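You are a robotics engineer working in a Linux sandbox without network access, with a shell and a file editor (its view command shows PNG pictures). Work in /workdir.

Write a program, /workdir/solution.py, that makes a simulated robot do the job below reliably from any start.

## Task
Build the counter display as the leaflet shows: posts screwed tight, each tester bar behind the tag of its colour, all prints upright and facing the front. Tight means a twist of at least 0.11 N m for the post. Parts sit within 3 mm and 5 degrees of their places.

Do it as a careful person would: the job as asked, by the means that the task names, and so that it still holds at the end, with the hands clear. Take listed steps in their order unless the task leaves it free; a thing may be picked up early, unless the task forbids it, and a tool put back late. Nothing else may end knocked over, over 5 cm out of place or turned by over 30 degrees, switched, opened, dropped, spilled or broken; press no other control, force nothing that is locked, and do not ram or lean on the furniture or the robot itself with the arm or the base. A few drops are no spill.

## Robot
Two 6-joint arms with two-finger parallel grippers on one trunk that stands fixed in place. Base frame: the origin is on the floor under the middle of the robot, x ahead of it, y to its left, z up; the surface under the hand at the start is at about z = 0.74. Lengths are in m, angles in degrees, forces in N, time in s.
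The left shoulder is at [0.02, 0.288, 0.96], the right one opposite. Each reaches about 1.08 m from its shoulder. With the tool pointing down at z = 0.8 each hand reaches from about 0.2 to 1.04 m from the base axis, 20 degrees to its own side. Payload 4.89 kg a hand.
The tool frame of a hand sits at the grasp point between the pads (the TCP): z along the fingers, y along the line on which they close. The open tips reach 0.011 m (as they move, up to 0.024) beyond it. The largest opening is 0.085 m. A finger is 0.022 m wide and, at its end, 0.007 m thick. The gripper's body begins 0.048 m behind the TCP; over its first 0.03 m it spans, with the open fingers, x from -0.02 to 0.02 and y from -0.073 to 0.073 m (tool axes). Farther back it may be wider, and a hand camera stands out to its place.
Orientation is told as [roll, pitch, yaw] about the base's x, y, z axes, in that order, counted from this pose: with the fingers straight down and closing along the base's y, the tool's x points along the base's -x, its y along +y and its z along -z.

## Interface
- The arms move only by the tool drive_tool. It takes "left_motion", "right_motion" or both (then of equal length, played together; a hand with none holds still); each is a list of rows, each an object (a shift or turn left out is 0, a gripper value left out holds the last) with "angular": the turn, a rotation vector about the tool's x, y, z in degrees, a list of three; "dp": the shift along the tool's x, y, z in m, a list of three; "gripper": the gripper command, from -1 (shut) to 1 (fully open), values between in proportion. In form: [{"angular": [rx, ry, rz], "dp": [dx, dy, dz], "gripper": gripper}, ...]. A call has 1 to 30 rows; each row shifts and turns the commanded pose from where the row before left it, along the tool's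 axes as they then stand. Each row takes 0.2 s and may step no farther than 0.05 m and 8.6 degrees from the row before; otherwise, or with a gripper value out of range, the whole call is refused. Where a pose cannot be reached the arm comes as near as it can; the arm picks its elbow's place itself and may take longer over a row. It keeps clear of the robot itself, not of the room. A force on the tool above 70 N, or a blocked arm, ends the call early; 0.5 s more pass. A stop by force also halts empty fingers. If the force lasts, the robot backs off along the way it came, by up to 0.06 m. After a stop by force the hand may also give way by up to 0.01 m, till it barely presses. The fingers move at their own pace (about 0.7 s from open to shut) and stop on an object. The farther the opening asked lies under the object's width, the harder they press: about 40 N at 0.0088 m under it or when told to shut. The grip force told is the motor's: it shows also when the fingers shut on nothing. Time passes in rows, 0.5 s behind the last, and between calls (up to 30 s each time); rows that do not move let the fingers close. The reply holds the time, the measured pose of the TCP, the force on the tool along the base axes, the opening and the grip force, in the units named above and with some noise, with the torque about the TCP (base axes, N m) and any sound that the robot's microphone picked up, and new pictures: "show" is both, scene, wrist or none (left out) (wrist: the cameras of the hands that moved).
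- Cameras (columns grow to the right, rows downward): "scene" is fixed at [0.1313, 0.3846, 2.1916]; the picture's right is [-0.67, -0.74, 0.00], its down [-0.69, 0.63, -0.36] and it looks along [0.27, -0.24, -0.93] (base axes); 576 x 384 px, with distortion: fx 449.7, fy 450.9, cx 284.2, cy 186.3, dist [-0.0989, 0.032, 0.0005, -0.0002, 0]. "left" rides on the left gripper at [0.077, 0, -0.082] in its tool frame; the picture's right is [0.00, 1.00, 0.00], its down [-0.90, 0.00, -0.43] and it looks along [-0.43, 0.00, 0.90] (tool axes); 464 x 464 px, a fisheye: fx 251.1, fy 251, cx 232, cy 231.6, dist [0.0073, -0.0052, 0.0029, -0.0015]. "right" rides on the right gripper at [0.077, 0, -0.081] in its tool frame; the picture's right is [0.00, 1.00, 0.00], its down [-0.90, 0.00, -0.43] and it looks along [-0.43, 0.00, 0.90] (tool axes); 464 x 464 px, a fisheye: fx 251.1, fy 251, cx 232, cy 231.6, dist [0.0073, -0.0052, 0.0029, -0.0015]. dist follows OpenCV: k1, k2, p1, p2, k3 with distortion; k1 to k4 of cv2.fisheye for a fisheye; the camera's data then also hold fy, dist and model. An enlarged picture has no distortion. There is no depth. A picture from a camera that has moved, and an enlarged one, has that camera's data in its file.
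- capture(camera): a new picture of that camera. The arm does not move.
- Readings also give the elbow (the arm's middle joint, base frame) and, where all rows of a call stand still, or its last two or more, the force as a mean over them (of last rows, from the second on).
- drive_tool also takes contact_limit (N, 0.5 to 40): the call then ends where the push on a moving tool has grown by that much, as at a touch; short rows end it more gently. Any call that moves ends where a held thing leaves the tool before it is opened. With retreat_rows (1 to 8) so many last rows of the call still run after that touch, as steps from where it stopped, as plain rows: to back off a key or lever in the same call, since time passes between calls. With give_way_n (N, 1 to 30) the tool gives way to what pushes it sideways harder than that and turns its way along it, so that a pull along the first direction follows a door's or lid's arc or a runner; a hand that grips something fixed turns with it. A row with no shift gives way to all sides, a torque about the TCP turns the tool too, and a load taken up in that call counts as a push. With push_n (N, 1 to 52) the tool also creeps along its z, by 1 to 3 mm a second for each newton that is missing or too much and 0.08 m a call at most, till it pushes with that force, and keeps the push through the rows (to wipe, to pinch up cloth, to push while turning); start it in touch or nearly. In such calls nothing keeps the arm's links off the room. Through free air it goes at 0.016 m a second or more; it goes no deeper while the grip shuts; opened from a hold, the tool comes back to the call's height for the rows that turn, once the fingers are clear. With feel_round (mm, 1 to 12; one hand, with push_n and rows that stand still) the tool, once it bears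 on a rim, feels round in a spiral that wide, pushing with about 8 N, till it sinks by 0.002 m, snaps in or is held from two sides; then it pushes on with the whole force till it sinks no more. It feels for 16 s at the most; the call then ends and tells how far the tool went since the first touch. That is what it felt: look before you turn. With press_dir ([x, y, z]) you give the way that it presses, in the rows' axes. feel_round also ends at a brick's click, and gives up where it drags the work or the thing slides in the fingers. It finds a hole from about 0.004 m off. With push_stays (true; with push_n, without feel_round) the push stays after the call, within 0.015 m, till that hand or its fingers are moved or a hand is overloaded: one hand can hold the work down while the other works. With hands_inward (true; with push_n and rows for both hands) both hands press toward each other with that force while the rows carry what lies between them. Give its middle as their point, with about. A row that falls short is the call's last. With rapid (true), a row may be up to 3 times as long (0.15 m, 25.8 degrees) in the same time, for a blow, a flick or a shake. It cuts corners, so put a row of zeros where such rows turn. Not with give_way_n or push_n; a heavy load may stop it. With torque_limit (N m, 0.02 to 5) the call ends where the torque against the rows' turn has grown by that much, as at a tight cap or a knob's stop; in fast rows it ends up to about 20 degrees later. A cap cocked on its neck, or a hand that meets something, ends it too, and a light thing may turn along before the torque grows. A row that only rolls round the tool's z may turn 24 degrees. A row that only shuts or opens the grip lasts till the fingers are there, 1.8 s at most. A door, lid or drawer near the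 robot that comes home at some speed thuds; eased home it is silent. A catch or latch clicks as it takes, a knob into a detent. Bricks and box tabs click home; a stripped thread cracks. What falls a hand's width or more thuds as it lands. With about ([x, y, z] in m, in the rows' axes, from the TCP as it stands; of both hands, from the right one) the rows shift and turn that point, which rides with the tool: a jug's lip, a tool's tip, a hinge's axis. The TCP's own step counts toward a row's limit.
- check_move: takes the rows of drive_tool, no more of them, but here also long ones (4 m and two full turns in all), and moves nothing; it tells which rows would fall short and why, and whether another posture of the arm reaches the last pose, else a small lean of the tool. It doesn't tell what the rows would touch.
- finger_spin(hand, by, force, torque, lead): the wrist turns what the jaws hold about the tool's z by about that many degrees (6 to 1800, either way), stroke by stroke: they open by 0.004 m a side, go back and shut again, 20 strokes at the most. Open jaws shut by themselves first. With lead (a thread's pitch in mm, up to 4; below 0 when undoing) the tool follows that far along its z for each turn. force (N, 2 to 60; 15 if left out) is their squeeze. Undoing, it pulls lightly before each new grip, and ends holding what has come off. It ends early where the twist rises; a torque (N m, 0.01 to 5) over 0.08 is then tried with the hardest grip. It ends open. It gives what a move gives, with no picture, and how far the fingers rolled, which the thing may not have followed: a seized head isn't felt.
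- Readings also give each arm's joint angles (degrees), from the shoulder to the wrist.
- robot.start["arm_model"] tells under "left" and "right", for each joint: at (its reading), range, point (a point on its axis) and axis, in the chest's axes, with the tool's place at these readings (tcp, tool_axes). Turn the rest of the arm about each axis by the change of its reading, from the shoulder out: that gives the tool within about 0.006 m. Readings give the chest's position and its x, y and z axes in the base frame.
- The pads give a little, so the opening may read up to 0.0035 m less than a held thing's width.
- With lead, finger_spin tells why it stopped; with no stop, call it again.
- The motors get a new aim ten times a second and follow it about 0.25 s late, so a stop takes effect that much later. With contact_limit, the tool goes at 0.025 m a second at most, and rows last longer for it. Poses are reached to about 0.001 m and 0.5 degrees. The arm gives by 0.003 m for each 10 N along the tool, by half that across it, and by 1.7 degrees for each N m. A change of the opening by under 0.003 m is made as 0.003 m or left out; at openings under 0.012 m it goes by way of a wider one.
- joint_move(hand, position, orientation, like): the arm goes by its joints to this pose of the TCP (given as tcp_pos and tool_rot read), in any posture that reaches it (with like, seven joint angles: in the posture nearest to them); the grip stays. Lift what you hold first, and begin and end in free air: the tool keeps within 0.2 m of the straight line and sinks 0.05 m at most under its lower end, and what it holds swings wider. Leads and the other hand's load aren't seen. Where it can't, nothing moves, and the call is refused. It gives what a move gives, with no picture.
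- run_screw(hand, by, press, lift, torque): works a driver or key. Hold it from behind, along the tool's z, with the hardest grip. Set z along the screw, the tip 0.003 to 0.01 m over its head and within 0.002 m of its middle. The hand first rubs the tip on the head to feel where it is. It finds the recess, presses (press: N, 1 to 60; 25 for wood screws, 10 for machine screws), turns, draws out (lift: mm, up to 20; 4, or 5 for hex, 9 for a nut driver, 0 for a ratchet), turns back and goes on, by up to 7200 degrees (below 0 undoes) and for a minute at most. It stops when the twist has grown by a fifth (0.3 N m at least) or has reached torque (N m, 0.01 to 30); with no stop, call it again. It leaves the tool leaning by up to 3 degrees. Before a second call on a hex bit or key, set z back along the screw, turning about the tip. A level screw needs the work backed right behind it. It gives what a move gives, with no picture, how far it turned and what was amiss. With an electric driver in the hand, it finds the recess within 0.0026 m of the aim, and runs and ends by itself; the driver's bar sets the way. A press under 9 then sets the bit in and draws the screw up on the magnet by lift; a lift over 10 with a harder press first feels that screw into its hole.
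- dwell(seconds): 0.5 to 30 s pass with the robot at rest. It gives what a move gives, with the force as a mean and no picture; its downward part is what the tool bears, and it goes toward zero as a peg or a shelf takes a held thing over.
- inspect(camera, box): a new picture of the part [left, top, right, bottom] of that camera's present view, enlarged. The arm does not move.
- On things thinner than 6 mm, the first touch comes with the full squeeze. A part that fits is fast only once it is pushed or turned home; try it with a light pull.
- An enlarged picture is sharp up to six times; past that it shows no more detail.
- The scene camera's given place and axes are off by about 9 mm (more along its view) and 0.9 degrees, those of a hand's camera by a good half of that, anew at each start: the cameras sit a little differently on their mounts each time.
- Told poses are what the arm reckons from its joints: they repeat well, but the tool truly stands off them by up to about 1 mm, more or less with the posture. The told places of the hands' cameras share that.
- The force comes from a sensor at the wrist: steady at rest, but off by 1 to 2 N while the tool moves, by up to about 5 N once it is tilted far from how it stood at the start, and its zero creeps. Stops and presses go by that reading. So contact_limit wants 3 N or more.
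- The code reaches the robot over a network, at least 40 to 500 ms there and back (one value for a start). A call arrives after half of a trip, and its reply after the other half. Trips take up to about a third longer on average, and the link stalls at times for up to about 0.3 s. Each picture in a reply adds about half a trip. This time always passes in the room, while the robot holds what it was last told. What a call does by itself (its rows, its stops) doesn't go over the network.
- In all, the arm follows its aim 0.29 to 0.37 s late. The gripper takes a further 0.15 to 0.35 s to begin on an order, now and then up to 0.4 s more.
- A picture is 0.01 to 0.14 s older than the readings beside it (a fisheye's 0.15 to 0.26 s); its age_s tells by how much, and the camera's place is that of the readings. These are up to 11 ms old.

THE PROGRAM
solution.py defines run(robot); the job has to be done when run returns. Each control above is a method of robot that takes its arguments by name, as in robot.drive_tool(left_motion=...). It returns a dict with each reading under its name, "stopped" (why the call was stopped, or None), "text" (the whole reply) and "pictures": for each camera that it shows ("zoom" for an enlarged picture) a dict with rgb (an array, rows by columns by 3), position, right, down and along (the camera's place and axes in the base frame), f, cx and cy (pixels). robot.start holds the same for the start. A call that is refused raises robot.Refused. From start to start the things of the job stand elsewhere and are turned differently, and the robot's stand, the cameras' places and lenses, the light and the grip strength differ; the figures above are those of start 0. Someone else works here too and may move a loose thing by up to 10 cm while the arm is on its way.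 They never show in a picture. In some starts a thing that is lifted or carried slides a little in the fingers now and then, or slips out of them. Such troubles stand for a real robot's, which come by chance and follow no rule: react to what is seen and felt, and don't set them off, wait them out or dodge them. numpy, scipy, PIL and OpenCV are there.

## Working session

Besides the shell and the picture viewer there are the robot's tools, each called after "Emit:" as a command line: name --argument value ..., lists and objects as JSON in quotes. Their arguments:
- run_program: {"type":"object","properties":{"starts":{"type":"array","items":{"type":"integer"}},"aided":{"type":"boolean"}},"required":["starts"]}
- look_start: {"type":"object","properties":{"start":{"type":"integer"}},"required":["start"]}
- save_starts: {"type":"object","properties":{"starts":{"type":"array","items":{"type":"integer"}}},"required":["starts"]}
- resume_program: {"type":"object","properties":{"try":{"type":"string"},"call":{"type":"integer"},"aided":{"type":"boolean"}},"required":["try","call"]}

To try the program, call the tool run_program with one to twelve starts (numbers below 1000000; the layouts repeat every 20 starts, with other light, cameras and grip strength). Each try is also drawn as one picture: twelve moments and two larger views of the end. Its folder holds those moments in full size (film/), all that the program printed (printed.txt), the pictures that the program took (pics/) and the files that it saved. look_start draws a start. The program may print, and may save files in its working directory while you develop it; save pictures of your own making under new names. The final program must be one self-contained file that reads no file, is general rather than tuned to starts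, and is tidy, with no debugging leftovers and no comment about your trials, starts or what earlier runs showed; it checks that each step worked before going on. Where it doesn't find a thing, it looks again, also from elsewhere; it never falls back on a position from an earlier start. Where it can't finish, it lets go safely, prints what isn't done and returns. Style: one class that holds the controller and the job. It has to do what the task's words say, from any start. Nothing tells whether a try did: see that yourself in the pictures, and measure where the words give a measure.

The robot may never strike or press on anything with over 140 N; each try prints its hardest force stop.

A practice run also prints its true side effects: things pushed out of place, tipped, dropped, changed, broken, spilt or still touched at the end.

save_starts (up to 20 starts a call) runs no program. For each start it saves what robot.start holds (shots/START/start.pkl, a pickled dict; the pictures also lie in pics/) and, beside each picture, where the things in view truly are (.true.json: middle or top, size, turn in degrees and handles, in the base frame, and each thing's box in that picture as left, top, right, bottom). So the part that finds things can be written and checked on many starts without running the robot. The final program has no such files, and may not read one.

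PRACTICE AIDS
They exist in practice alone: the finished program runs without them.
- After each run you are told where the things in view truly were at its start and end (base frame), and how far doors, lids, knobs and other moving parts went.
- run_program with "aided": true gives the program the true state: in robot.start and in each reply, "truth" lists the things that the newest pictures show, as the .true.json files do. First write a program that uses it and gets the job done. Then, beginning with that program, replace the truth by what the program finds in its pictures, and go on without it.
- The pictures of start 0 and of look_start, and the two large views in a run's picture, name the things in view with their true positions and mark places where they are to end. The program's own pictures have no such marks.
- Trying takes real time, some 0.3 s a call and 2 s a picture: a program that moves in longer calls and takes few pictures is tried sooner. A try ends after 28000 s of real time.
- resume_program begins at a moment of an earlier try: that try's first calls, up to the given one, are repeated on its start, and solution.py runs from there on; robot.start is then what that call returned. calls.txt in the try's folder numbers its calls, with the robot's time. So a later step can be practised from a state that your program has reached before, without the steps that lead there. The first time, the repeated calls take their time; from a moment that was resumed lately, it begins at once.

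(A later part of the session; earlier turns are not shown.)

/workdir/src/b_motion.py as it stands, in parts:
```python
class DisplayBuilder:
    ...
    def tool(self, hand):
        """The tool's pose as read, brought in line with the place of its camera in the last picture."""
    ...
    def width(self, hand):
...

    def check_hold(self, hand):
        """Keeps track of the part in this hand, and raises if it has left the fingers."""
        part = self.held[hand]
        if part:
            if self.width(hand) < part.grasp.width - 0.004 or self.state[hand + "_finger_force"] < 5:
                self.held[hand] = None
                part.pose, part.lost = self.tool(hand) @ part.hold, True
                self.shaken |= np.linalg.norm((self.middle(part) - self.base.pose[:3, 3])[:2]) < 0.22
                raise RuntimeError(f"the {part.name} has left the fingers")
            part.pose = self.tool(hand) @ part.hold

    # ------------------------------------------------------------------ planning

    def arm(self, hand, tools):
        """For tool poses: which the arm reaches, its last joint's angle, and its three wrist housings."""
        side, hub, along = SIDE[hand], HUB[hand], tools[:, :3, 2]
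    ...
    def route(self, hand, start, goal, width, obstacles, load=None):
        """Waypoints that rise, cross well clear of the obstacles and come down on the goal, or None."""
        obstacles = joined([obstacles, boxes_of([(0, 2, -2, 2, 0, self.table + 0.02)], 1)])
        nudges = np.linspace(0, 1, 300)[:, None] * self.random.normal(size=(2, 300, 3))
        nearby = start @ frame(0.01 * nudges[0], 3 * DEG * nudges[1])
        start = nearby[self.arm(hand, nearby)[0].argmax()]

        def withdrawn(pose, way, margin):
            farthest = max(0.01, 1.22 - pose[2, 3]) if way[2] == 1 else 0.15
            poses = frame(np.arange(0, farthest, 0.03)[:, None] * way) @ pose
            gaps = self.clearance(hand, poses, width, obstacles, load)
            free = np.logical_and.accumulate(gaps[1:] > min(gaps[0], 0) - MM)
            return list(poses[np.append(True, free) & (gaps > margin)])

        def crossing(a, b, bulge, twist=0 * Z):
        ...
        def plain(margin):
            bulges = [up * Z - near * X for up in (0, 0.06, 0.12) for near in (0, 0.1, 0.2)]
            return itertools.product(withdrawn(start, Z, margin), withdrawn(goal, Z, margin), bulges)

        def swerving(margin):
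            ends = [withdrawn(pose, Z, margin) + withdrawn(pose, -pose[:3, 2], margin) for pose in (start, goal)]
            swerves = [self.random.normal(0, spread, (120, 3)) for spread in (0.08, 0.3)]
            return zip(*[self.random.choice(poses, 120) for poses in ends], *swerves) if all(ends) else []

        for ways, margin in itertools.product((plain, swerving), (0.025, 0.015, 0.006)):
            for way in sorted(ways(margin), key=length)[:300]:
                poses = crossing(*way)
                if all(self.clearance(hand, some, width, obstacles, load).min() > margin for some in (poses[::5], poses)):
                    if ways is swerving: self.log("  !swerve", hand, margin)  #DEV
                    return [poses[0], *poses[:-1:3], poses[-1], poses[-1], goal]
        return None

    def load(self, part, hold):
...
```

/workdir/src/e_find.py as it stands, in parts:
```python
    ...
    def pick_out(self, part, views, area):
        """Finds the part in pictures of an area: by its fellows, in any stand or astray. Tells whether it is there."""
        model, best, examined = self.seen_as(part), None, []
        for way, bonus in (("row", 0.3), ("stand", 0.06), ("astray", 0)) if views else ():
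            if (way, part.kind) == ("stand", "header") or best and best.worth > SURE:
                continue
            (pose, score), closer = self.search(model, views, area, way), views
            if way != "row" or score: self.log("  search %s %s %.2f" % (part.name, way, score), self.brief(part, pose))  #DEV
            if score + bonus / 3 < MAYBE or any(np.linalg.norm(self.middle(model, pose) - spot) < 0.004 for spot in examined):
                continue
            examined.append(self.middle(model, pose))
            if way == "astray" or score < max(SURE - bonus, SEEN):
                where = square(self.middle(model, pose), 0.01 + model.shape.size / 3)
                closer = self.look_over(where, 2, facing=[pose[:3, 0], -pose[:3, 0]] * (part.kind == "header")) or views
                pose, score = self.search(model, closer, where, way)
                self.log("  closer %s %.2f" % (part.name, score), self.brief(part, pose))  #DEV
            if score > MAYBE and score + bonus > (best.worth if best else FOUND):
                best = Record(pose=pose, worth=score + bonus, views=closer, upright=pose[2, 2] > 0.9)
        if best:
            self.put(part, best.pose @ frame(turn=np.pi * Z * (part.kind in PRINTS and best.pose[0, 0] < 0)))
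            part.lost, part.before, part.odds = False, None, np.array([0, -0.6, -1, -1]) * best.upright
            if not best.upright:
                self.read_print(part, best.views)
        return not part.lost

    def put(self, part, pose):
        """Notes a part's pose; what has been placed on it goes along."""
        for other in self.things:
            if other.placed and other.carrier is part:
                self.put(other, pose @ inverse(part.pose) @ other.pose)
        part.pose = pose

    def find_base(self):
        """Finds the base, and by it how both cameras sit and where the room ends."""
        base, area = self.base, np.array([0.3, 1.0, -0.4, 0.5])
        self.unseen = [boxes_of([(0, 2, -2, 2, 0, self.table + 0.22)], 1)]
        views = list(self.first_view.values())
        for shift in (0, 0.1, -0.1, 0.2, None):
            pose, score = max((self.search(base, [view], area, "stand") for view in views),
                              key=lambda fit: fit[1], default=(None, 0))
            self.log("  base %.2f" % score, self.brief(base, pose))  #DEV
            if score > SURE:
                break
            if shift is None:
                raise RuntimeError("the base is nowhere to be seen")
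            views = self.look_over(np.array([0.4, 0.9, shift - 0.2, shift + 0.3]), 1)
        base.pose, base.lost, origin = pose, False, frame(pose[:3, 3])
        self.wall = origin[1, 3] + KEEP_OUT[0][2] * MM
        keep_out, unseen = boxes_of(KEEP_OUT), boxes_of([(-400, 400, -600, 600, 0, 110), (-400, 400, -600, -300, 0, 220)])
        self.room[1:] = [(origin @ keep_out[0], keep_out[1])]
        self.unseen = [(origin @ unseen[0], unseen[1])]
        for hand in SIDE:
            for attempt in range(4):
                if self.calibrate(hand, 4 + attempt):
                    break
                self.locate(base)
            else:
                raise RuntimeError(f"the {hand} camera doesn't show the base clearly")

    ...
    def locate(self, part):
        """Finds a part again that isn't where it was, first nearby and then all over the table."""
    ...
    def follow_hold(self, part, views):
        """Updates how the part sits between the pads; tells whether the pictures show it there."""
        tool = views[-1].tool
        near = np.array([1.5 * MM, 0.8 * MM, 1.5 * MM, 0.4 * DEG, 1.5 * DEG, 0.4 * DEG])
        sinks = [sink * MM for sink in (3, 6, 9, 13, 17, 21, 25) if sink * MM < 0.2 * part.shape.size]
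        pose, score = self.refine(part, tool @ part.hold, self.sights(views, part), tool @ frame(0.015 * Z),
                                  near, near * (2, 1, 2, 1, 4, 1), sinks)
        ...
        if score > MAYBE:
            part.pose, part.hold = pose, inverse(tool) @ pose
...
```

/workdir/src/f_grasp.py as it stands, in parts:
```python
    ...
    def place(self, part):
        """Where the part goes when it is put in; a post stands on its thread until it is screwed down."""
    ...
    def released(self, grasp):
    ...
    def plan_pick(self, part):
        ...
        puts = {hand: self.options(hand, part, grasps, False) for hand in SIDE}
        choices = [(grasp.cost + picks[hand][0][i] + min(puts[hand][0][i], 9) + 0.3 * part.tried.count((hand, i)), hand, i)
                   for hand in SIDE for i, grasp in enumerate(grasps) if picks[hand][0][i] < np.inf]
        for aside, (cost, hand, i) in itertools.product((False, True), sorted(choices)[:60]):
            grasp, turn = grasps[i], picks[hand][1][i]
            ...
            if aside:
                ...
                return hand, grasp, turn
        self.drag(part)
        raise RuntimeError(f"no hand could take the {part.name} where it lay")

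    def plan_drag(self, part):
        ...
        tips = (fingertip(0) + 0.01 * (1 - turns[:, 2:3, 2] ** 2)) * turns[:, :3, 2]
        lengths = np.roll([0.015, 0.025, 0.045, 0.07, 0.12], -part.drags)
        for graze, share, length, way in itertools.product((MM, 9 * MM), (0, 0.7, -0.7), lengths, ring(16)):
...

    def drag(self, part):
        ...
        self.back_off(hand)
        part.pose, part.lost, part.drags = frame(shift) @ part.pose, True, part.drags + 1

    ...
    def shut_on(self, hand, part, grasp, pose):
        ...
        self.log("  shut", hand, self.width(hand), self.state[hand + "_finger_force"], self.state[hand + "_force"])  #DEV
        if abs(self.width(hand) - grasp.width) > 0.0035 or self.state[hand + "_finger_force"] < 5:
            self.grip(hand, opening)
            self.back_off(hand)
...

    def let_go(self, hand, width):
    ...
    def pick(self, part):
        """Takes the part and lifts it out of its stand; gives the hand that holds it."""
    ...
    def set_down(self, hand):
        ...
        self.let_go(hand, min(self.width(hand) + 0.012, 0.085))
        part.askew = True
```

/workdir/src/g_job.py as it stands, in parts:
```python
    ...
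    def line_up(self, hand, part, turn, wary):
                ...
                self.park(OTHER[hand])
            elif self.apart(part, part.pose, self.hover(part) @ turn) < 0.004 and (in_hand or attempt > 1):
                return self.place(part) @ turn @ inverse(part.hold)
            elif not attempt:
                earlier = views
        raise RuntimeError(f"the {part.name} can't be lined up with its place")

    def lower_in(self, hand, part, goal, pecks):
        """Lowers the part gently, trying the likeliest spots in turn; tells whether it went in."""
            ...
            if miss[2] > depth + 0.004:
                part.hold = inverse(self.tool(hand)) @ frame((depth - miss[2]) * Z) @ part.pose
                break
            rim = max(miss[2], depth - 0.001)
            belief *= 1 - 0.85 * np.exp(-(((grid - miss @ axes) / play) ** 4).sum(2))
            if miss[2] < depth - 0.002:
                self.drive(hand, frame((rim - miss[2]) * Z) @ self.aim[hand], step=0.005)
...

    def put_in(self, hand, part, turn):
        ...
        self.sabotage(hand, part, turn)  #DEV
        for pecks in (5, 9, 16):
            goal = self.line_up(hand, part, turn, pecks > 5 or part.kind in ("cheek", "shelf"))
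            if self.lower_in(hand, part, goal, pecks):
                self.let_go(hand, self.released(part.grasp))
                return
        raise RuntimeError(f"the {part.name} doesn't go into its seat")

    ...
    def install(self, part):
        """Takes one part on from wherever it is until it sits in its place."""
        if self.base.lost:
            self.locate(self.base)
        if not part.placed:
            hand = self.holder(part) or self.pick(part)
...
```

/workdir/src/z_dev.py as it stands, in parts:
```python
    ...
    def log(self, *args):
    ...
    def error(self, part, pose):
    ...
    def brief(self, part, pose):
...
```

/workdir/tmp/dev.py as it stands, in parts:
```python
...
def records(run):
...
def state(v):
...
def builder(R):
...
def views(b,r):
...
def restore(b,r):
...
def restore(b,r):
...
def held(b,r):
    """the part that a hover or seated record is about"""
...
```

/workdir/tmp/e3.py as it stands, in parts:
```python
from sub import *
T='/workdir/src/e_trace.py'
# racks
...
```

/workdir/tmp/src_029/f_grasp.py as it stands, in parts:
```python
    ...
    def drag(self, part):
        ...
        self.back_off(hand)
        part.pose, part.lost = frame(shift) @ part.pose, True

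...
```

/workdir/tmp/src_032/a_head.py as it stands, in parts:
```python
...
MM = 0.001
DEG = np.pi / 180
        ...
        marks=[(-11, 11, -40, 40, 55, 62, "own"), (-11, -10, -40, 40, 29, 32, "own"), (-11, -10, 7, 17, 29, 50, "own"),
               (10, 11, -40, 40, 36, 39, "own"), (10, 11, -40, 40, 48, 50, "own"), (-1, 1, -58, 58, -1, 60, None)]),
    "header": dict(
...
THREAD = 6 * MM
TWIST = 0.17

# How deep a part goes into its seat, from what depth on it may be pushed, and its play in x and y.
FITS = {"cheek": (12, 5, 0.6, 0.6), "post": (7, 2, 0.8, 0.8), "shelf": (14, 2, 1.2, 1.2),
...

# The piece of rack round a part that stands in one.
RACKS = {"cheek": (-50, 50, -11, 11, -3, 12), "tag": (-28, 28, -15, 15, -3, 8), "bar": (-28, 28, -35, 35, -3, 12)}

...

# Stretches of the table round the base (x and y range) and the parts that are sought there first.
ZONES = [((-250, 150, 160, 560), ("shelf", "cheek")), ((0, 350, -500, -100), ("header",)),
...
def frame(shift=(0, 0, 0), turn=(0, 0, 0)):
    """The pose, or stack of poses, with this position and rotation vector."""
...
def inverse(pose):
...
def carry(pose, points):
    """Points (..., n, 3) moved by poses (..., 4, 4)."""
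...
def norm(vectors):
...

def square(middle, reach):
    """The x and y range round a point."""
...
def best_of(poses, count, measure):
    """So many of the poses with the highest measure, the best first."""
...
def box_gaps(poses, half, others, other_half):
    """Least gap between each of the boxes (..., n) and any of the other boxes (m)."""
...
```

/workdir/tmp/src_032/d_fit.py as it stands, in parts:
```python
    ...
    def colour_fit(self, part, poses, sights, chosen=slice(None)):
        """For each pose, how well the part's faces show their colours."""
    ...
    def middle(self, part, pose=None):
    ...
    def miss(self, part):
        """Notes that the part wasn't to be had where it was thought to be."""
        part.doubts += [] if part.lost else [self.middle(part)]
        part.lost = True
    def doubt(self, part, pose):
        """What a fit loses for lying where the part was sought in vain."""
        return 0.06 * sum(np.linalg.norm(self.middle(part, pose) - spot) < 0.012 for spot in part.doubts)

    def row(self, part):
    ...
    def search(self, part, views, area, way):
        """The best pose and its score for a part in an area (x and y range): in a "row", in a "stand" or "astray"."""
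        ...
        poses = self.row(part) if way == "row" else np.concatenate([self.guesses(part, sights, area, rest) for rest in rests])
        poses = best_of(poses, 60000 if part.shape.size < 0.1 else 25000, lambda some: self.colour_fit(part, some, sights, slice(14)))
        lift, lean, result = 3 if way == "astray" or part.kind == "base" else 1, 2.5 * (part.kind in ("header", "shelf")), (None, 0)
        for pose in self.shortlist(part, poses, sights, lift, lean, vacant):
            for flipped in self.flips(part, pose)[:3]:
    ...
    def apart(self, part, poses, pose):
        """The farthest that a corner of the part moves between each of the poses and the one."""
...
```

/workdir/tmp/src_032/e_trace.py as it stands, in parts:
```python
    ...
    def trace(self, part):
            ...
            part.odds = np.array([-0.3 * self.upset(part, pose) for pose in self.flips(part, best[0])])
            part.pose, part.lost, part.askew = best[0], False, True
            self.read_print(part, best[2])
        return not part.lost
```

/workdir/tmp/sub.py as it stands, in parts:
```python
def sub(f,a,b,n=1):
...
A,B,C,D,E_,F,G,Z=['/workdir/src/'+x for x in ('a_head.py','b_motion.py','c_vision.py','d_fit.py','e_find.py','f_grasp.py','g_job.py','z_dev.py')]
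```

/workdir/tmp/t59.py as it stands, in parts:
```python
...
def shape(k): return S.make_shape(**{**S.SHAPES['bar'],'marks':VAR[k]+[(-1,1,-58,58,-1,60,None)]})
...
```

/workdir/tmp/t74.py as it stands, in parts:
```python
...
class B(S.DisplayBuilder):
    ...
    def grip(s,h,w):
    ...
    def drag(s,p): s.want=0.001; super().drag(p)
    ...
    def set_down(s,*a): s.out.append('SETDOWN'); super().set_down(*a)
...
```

```bash
cd /workdir/tmp; cat > e2.py <<'E'
from sub import *
T='/workdir/src/e_trace.py'
# 1 goal nudge
sub(B,'''        nudges = np.linspace(0, 1, 300)[:, None] * self.random.normal(size=(2, 300, 3))
        nearby = start @ frame(0.01 * nudges[0], 3 * DEG * nudges[1])
        start = nearby[self.arm(hand, nearby)[0].argmax()]
''','''        nudges = np.linspace(0, 1, 300)[:, None] * self.random.normal(size=(2, 300, 3))
        start, end = (nearby[self.arm(hand, nearby)[0].argmax()]
                      for nearby in np.array([[start], [goal]]) @ frame(0.01 * nudges[0], 3 * DEG * nudges[1]))
''')
sub(B,"withdrawn(goal, Z, margin), bulges","withdrawn(end, Z, margin), bulges")
sub(B,"for pose in (start, goal)]","for pose in (start, end)]")
# 2 hold
sub(B,'''            if self.width(hand) < part.grasp.width - 0.004 or self.state[hand + "_finger_force"] < 5:
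                self.held[hand] = None
                part.pose, part.lost = self.tool(hand) @ part.hold, True
''','''            part.pose = self.tool(hand) @ part.hold
            if not self.firm(hand, part.grasp):
                self.grip(hand, 0)
            if self.width(hand) < 0.003:
                self.held[hand], part.lost = None, True
''')
sub(B,'''has left the fingers")
            part.pose = self.tool(hand) @ part.hold
''','''has left the fingers")
''')
sub(B,'''    def check_hold(self, hand):
''','''    def firm(self, hand, grasp):
        """Whether the jaws press on something as wide as this grasp."""
        return abs(self.width(hand) - grasp.width) < 0.0035 and self.state[hand + "_finger_force"] > 5

    def check_hold(self, hand):
''')
sub(F,'''        if abs(self.width(hand) - grasp.width) > 0.0035 or self.state[hand + "_finger_force"] < 5:
''','''        if not self.firm(hand, grasp):
''')
sub(E_,"(3, 6, 9, 13, 17, 21, 25)","(3, 6, 9, 13, 17, 21, 25, 29)")
# 3 put_in
sub(G,'''(in_hand or attempt > 1):
                return self.place(part) @ turn @ inverse(part.hold)
''','''(in_hand or attempt > 1):
                return self.place(part) @ turn @ inverse(part.hold) if in_hand or self.firm(hand, part.grasp) else None
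''')
sub(G,'''        raise RuntimeError(f"the {part.name} can't be lined up with its place")
''','''        return None
''')
sub(G,'''            if self.lower_in(hand, part, goal, pecks):
                self.let_go(hand, self.released(part.grasp))
                return
''','''            if goal is not None and self.lower_in(hand, part, goal, pecks):
                self.let_go(hand, self.released(part.grasp))
                return
        self.set_down(hand)
''')
sub(G,'''                part.hold = inverse(self.tool(hand)) @ frame((depth - miss[2]) * Z) @ part.pose
                break
''','''                part.hold = inverse(self.tool(hand)) @ frame((depth - miss[2]) * Z) @ part.pose
                goal, miss[2] = frame((miss[2] - depth) * Z) @ goal, depth
                if pecks == PECKS[0]:
                    break
''')
sub(G,"for pecks in (5, 9, 16):","for pecks in PECKS:")
sub(G,"pecks > 5 or","pecks > PECKS[0] or")
sub(A,"TWIST = 0.17\n","TWIST = 0.17\nPECKS = (5, 9, 16)\n")
# 4 leaning
sub(A,'''# Stretches of the table round''','''# How far a part that has been knocked may lean in its rack or on a neighbour.
LEANING = {"cheek": 9 * X, "tag": 12 * Y, "bar": 14 * Y}

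# Stretches of the table round''')
sub(D,'''        poses = best_of(poses, 60000 if part.shape.size < 0.1 else 25000, lambda some: self.colour_fit(part, some, sights, slice(14)))
        lift, lean, result = 3 if way == "astray" or part.kind == "base" else 1, 2.5 * (part.kind in ("header", "shelf")), (None, 0)
''','''        knocked = part.kind in LEANING and bool(part.doubts)
        poses = best_of(poses, 60000 if part.shape.size < 0.1 else 25000,
                        lambda some: self.colour_fit(part, some, sights, slice(14)))
        if knocked:
            poses = (poses[:, None] @ frame(turn=np.outer([0, 1, -1], LEANING[part.kind]) * DEG)).reshape(-1, 4, 4)
        lift = 3 if way == "astray" or part.kind == "base" else 1
        lean, result = 2.5 * (knocked or part.kind in ("header", "shelf")), (None, 0)
''')
sub(D,"part.doubts += [] if part.lost else [self.middle(part)]","part.doubts += [] if part.lost else [part.pose]")
sub(D,'''        """What a fit loses for lying where the part was sought in vain."""
        return 0.06 * sum(np.linalg.norm(self.middle(part, pose) - spot) < 0.012 for spot in part.doubts)
''','''        """What a fit loses for lying where, and leaning as, the part was sought in vain."""
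        return 0.06 * sum(norm(self.middle(part, pose) - self.middle(part, vain)) < 0.012
                          and abs(tilt(pose) - tilt(vain)) < 6 * DEG for vain in part.doubts)
''')
sub(A,'''def square(middle, reach):''','''def tilt(pose):
    """The angle between a pose's z and the vertical, either way up."""
    return np.arctan2(norm(pose[:2, 2]), abs(pose[2, 2]))


def square(middle, reach):''')
sub(E_,'''            if not best.upright:
                self.read_print''','''            part.askew = tilt(best.pose) > 8 * DEG
            if not best.upright:
                self.read_print''')
sub(A,'''(10, 11, -40, 40, 48, 50, "own"), (-1, 1, -58, 58, -1, 60, None)]''','''(10, 11, -40, 40, 48, 50, "own"), (-11, 11, -40, 40, -1, 1, "own"),
               (-1, 1, -58, 58, -1, 60, None)]''')
# 5, 6 put
sub(E_,'''        """Notes a part's pose; what has been placed on it goes along."""
        for other in self.things:
            if other.placed and other.carrier is part:
                self.put(other, pose @ inverse(part.pose) @ other.pose)
''','''        """Notes a part's pose, a loose one's no lower than the table; what has been placed on it goes along."""
        if part.carrier and not part.placed:
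            lowest = (carry(pose, part.shape.point)[:, 2] - part.shape.radius).min()
            pose = frame(max(self.table - MM - lowest, 0) * Z) @ pose
        for other in self.things:
            if other.placed and other.carrier is part:
                self.put(other, pose @ (other.seat if other.kind == "shelf" else inverse(part.pose) @ other.pose))
''')
sub(T,'''            part.pose, part.lost, part.askew = best[0], False, True
''','''            part.lost, part.askew = False, True
            self.put(part, best[0])
''')
sub(G,'''        if self.base.lost:
            self.locate(self.base)
''','''        for hand in SIDE:
            if self.held[hand] and self.held[hand] is not part:
                self.set_down(hand)
        if self.base.lost or any(self.apart(p, p.pose, self.place(p)) > 0.006 for p in self.built.members if p.kind == "shelf" and p.placed):
            self.log("  !base again")  #DEV
            self.locate(self.base)
''')
# 7 make room
sub(F,'''        self.drag(part)
        raise RuntimeError(f"no hand could take the {part.name} where it lay")
''','''        self.make_room(part)
        raise RuntimeError(f"no hand could take the {part.name} where it lay")

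    def make_room(self, part):
        """Frees a part that the jaws can't get round: drags it or, once that is tried, moves a loose neighbour aside."""
        loose = [p for p in self.things[1:] if not (p.placed or p.lost or p.carrier.lost or p.drags)]
        gaps = [box_gaps(*self.load(part, part.pose), *self.load(p, p.pose)).min() for p in loose]
        if part.drags and min(gaps, default=1) < 0.025:
            self.log("  !ROOM", loose[np.argmin(gaps)].name)  #DEV
            self.set_down(self.pick(loose[np.argmin(gaps)]))
        else:
            part.drags += 1
            self.drag(part)
''')
sub(F,"np.roll([0.015, 0.025, 0.045, 0.07, 0.12], -part.drags)","np.roll([0.015, 0.025, 0.045, 0.07, 0.12], 1 - part.drags)")
sub(F,"part.pose, part.lost, part.drags = frame(shift) @ part.pose, True, part.drags + 1","part.pose, part.lost = frame(shift) @ part.pose, True")
sub(F,'''        part.askew = True
''','''        part.askew, part.before = True, None
''')
sub(A,'''RACKS = {"cheek": (-50, 50, -11, 11, -3, 12), ''','''RACKS = {"cheek": (-50, 50, -11, 11, -3, 12), "post": (-4, 4, -4, 4, -3, 12),
         ''')
sub(A,"# The piece of rack round a part that stands in one.","# The piece of rack, or the peg, that keeps a part upright.")
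# 8
sub(F,'''        choices = [(grasp.cost + picks[hand][0][i] + min(puts[hand][0][i], 9) + 0.3 * part.tried.count((hand, i)), hand, i)
                   for hand in SIDE for i, grasp in enumerate(grasps) if picks[hand][0][i] < np.inf]
''','''        weary = {hand: 0.6 * max(sum(tried == hand for tried, _ in part.tried) - 1, 0) for hand in SIDE}
        choices = [(grasp.cost + picks[hand][0][i] + min(puts[hand][0][i], 9) + 0.3 * part.tried.count((hand, i))
                    + weary[hand], hand, i)
                   for hand in SIDE for i, grasp in enumerate(grasps) if picks[hand][0][i] < np.inf]
''')
E
python e2.py; cd ..; python tmp/make.py; cd tmp; cat > t81.py <<'E'
from dev import *
# leaning bars: search again on the recorded views
for run,name,a,c in (('034_start203','charcoal bar',2540,2740),('034_start211','oat bar',3120,3320)):
    R=records(run); b=builder(R)
    for r in R:
        if r['name']=='over' and a<r['clock']<c:
            restore(b,r); p=[t for t in b.things if t.name==name][0]; p.doubts=[p.pose]; V=views(b,r); t=time.time()
            T=[t for t in r['truth'] if t['name']=='tester soap bar']; b.robot.truth=r['truth']
            pose,score=b.search(p,V,r['area'],'stand'); print(name,len(V),'%.2f'%score,b.brief(p,pose),b.error(p,pose) if pose is not None else '','%.0fs'%(time.time()-t))
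E
python t81.py
```

```text
1912 lines
charcoal bar 3 0.49 [ 549.  -275.2  781.1] [  1.1 -14.3   0.3] | err [ 0.  -0.2  0.1] y-90.0 t105 7s
charcoal bar 2 0.44 [ 549.3 -275.   781.5] [  20.1   -3.1 -178.8] | err [ 0.3 -0.   0.5] y-90.0 t105 4s
charcoal bar 2 0.46 [ 550.7 -274.8  781.1] [  3.4 -17.   -0.1] | err [1.7 0.2 0.1] y-90.0 t105 4s
charcoal bar 3 0.48 [ 548.3 -275.3  781.3] [ -0.4 -13.7   0.4] | err [-0.7 -0.3  0.3] y-90.0 t105 8s
charcoal bar 2 0.46 [ 549.7 -275.2  782.5] [  0.2 -14.4   0.4] | err [ 0.7 -0.2  1.5] y-90.0 t105 4s
charcoal bar 3 0.51 [ 548.9 -275.1  781. ] [  21.4    0.  -178. ] | err [-0.1 -0.1  0. ] y-90.0 t105 8s
charcoal bar 2 0.46 [ 549.5 -275.3  781.5] [ -0.9 -12.6  -0.6] | err [ 0.5 -0.3  0.5] y-90.0 t105 4s
charcoal bar 3 0.43 [ 549.8 -275.7  780.4] [  23.8    5.1 -176.9] | err [ 0.8 -0.7 -0.6] y-90.0 t105 7s
charcoal bar 2 0.41 [ 545.5 -274.5  781. ] [   9.7   -3.  -179.5] | err [-3.5  0.5  0. ] y-90.0 t105 4s
charcoal bar 2 0.45 [ 549.9 -276.5  779.3] [-18.5   6.6 178.5] | err [ 0.9 -1.5 -1.7] y-90.0 t105 4s
oat bar 3 0.58 [ 486.1 -226.3  782.3] [  22.3   -0.  -175.7] | err [0.1 0.7 1.3] y-87.0 t105 7s
oat bar 2 0.59 [ 487.2 -225.7  781.1] [  22.9    7.6 -175. ] | err [1.2 1.3 0.1] y-87.0 t105 4s
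oat bar 3 0.53 [ 486.1 -226.   781.6] [  0.8 -12.8   2.8] | err [0.1 1.  0.6] y-87.0 t105 8s
oat bar 2 0.52 [ 486.9 -226.5  782.7] [  0.7 -14.8   3.2] | err [0.9 0.5 1.7] y-87.0 t105 4s
oat bar 2 0.57 [ 486.3 -225.4  779.9] [  1.8 -12.5   2.7] | err [ 0.3  1.6 -1.1] y-87.0 t105 4s
oat bar 3 0.49 [ 486.5 -225.6  781.9] [  22.4    1.  -175.6] | err [0.5 1.4 0.9] y-87.0 t105 7s
oat bar 2 0.55 [ 487.1 -225.8  781.7] [  1.6 -15.    2.6] | err [1.1 1.2 0.7] y-87.0 t105 4s
oat bar 3 0.58 [ 486.7 -227.   781.3] [ -0.5 -14.6   3. ] | err [0.7 0.  0.3] y-87.0 t105 6s
oat bar 2 0.45 [ 485.2 -226.2  778.9] [  23.7    1.  -175.5] | err [-0.8  0.8 -2.1] y-87.0 t105 2s
```

```bash
cd /workdir; ls src tmp | head -150; wc -l src/*.py; cat src/z_dev.py
```

```text
src:
a_head.py
b_motion.py
c_vision.py
collect.py
d_fit.py
e_find.py
e_trace.py
f_grasp.py
g_job.py
y_tail.py
z_dev.py

tmp:
017_start28.pkl
017_start32.pkl
017_start36.pkl
a.png
b.png
c.png
d.png
dev.py
dig.py
e1.py
e2.py
e3.py
e4.py
e5.py
e6.py
e7.py
e8.py
e9.py
early
exp.py
exp_tail.py
geo.pkl
grip.pkl
h1.pkl
h2.pkl
hov
lay.py
left.png
lg
lib.py
m1.py
m2.py
m3.py
m4.py
m5.py
m6.py
m7.py
m8.py
m9.py
m_left.png
m_right.png
m_scene0.png
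m_scene1.png
m_scene2.png
make.py
meas.py
mkcal.py
mkhov.py
mock.py
mont.py
mount0.pkl
o0.txt
o1.txt
o2.txt
pecks.py
right.png
sec.py
src_028
src_029
src_030
src_032
stats.py
sub.py
t1.py
t10.py
t11.py
t12.py
t13.py
t14.py
t15.py
t16.py
t17.py
t18.py
t19.py
t2.py
t20.py
t21.py
t22.py
t23.py
t24.py
t25.py
t26.py
t27.py
t28.py
t29.py
t3.py
t30.py
t31.py
t32.py
t33.py
t34.py
t35.py
t36.py
t37.py
t38.py
t39.py
t4.py
t40.py
t41.py
t42.py
t43.py
t44.py
t45.py
t46.py
t47.py
t48.py
t49.py
t5.py
t50.py
t51.py
t52.py
t53.py
t54.py
t55.py
t56.py
t57.py
t58.py
t59.py
t6.py
t60.py
t61.py
t62.py
t63.py
t64.py
t65.py
t66.py
t67.py
t68.py
t69.py
t7.py
t70.py
t71.py
t72.py
t73.py
t74.py
t75.py
   426 src/a_head.py
   225 src/b_motion.py
    85 src/c_vision.py
    16 src/collect.py
   334 src/d_fit.py
   155 src/e_find.py
   137 src/e_trace.py
   258 src/f_grasp.py
   228 src/g_job.py
     4 src/y_tail.py
    60 src/z_dev.py
  1928 total
#DEV{
    def log(self, *args):
        np.set_printoptions(suppress=True)
        import re
        text = re.sub(r" +", " ", " ".join(map(str, args))).replace("[ ", "[").replace(" ]", "]")
        self.lines = getattr(self, "lines", []) + [text]
        with open("log.txt", "a") as f:
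            print("%4.0f" % self.state["clock"], text, file=f)

    DROP = 1

    def sabotage(self, hand, part, turn):
        if getattr(part, "dropped", False) or np.random.default_rng().random() >= self.DROP:
            return
        part.dropped, self.troubles = True, 0
        goal = self.hover(part) @ turn @ inverse(part.hold)
        way = self.route(hand, self.tool(hand), goal, self.width(hand), self.surroundings(hand), self.load(part, part.hold))
        if way:
            way = np.concatenate([between(a, b, np.linspace(0, 1, 2 + int(np.linalg.norm(a[:3, 3] - b[:3, 3]) / 0.02))[1:]) for a, b in zip([self.tool(hand)] + way, way)])
            self.drive(hand, *way[:np.random.default_rng().integers(2, len(way) + 1)])
            self.log("  DROP", part.name, self.brief(part, part.pose))
            self.held[hand], part.lost = None, True
            self.shaken |= np.linalg.norm((self.middle(part) - self.base.pose[:3, 3])[:2]) < 0.22 and (part.kind == "header" or part.name == "oat tag")
            self.grip(hand, self.width(hand) + 0.004)
            self.grip(hand, 0)
            raise RuntimeError("dropped on purpose")

    def finish(self):
        import time
        import resource
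        print("cpu %.0f mem %.0f pecks %d" % (time.process_time(), resource.getrusage(0).ru_maxrss / 1e3, sum("peck" in l for l in self.lines)), *[l for l in self.lines if "TROUBLE" in l or "!stop" in l][:6])

    def truth(self, kind):
        names = dict(base="display base", cheek="stepped cheek", post="post", shelf="display shelf", tag="scent tag", bar="tester soap bar", header="header sign")
        return [t for t in self.robot.truth if t["name"] == names[kind]]

    def error(self, part, pose):
        T = self.truth(part.kind)
        if not T:
            return ""
        m = self.middle(part, pose)
        t = min(T, key=lambda t: np.linalg.norm(t["centre"] - m))
        return "| err %s y%s t%s" % (((m - t["centre"]) / MM).round(1), t["yaw"], t["tilt"])

    def brief(self, part, pose):
        if pose is None:
            return ""
        return "%s %s" % ((self.middle(part, pose) / MM).round(1), Rotation.from_matrix(pose[:3, :3]).as_rotvec(degrees=True).round(1))

    def change(self, part, a, b):
        return "%s %s" % (((self.middle(part, b) - self.middle(part, a)) / MM).round(1), np.degrees(difference(a, b)[1]).round(1))

    def keep(self, name, views, **more):
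        import pickle
        data = [dict(hand=v.hand, picture=v.raw, tool=v.tool, width=v.width) for v in views]
        with open("keep.pkl", "ab") as f:
            pickle.dump(dict(name=name, clock=self.state["clock"], views=data, mount=dict(self.mount), wood=dict(self.wood), table=self.table,
                             things=[dict(kind=t.kind, colour=t.colour, pose=t.pose, hold=t.hold, placed=t.placed, lost=t.lost) for t in self.things],
                             truth=self.robot.truth, **more), f)
#DEV}
```

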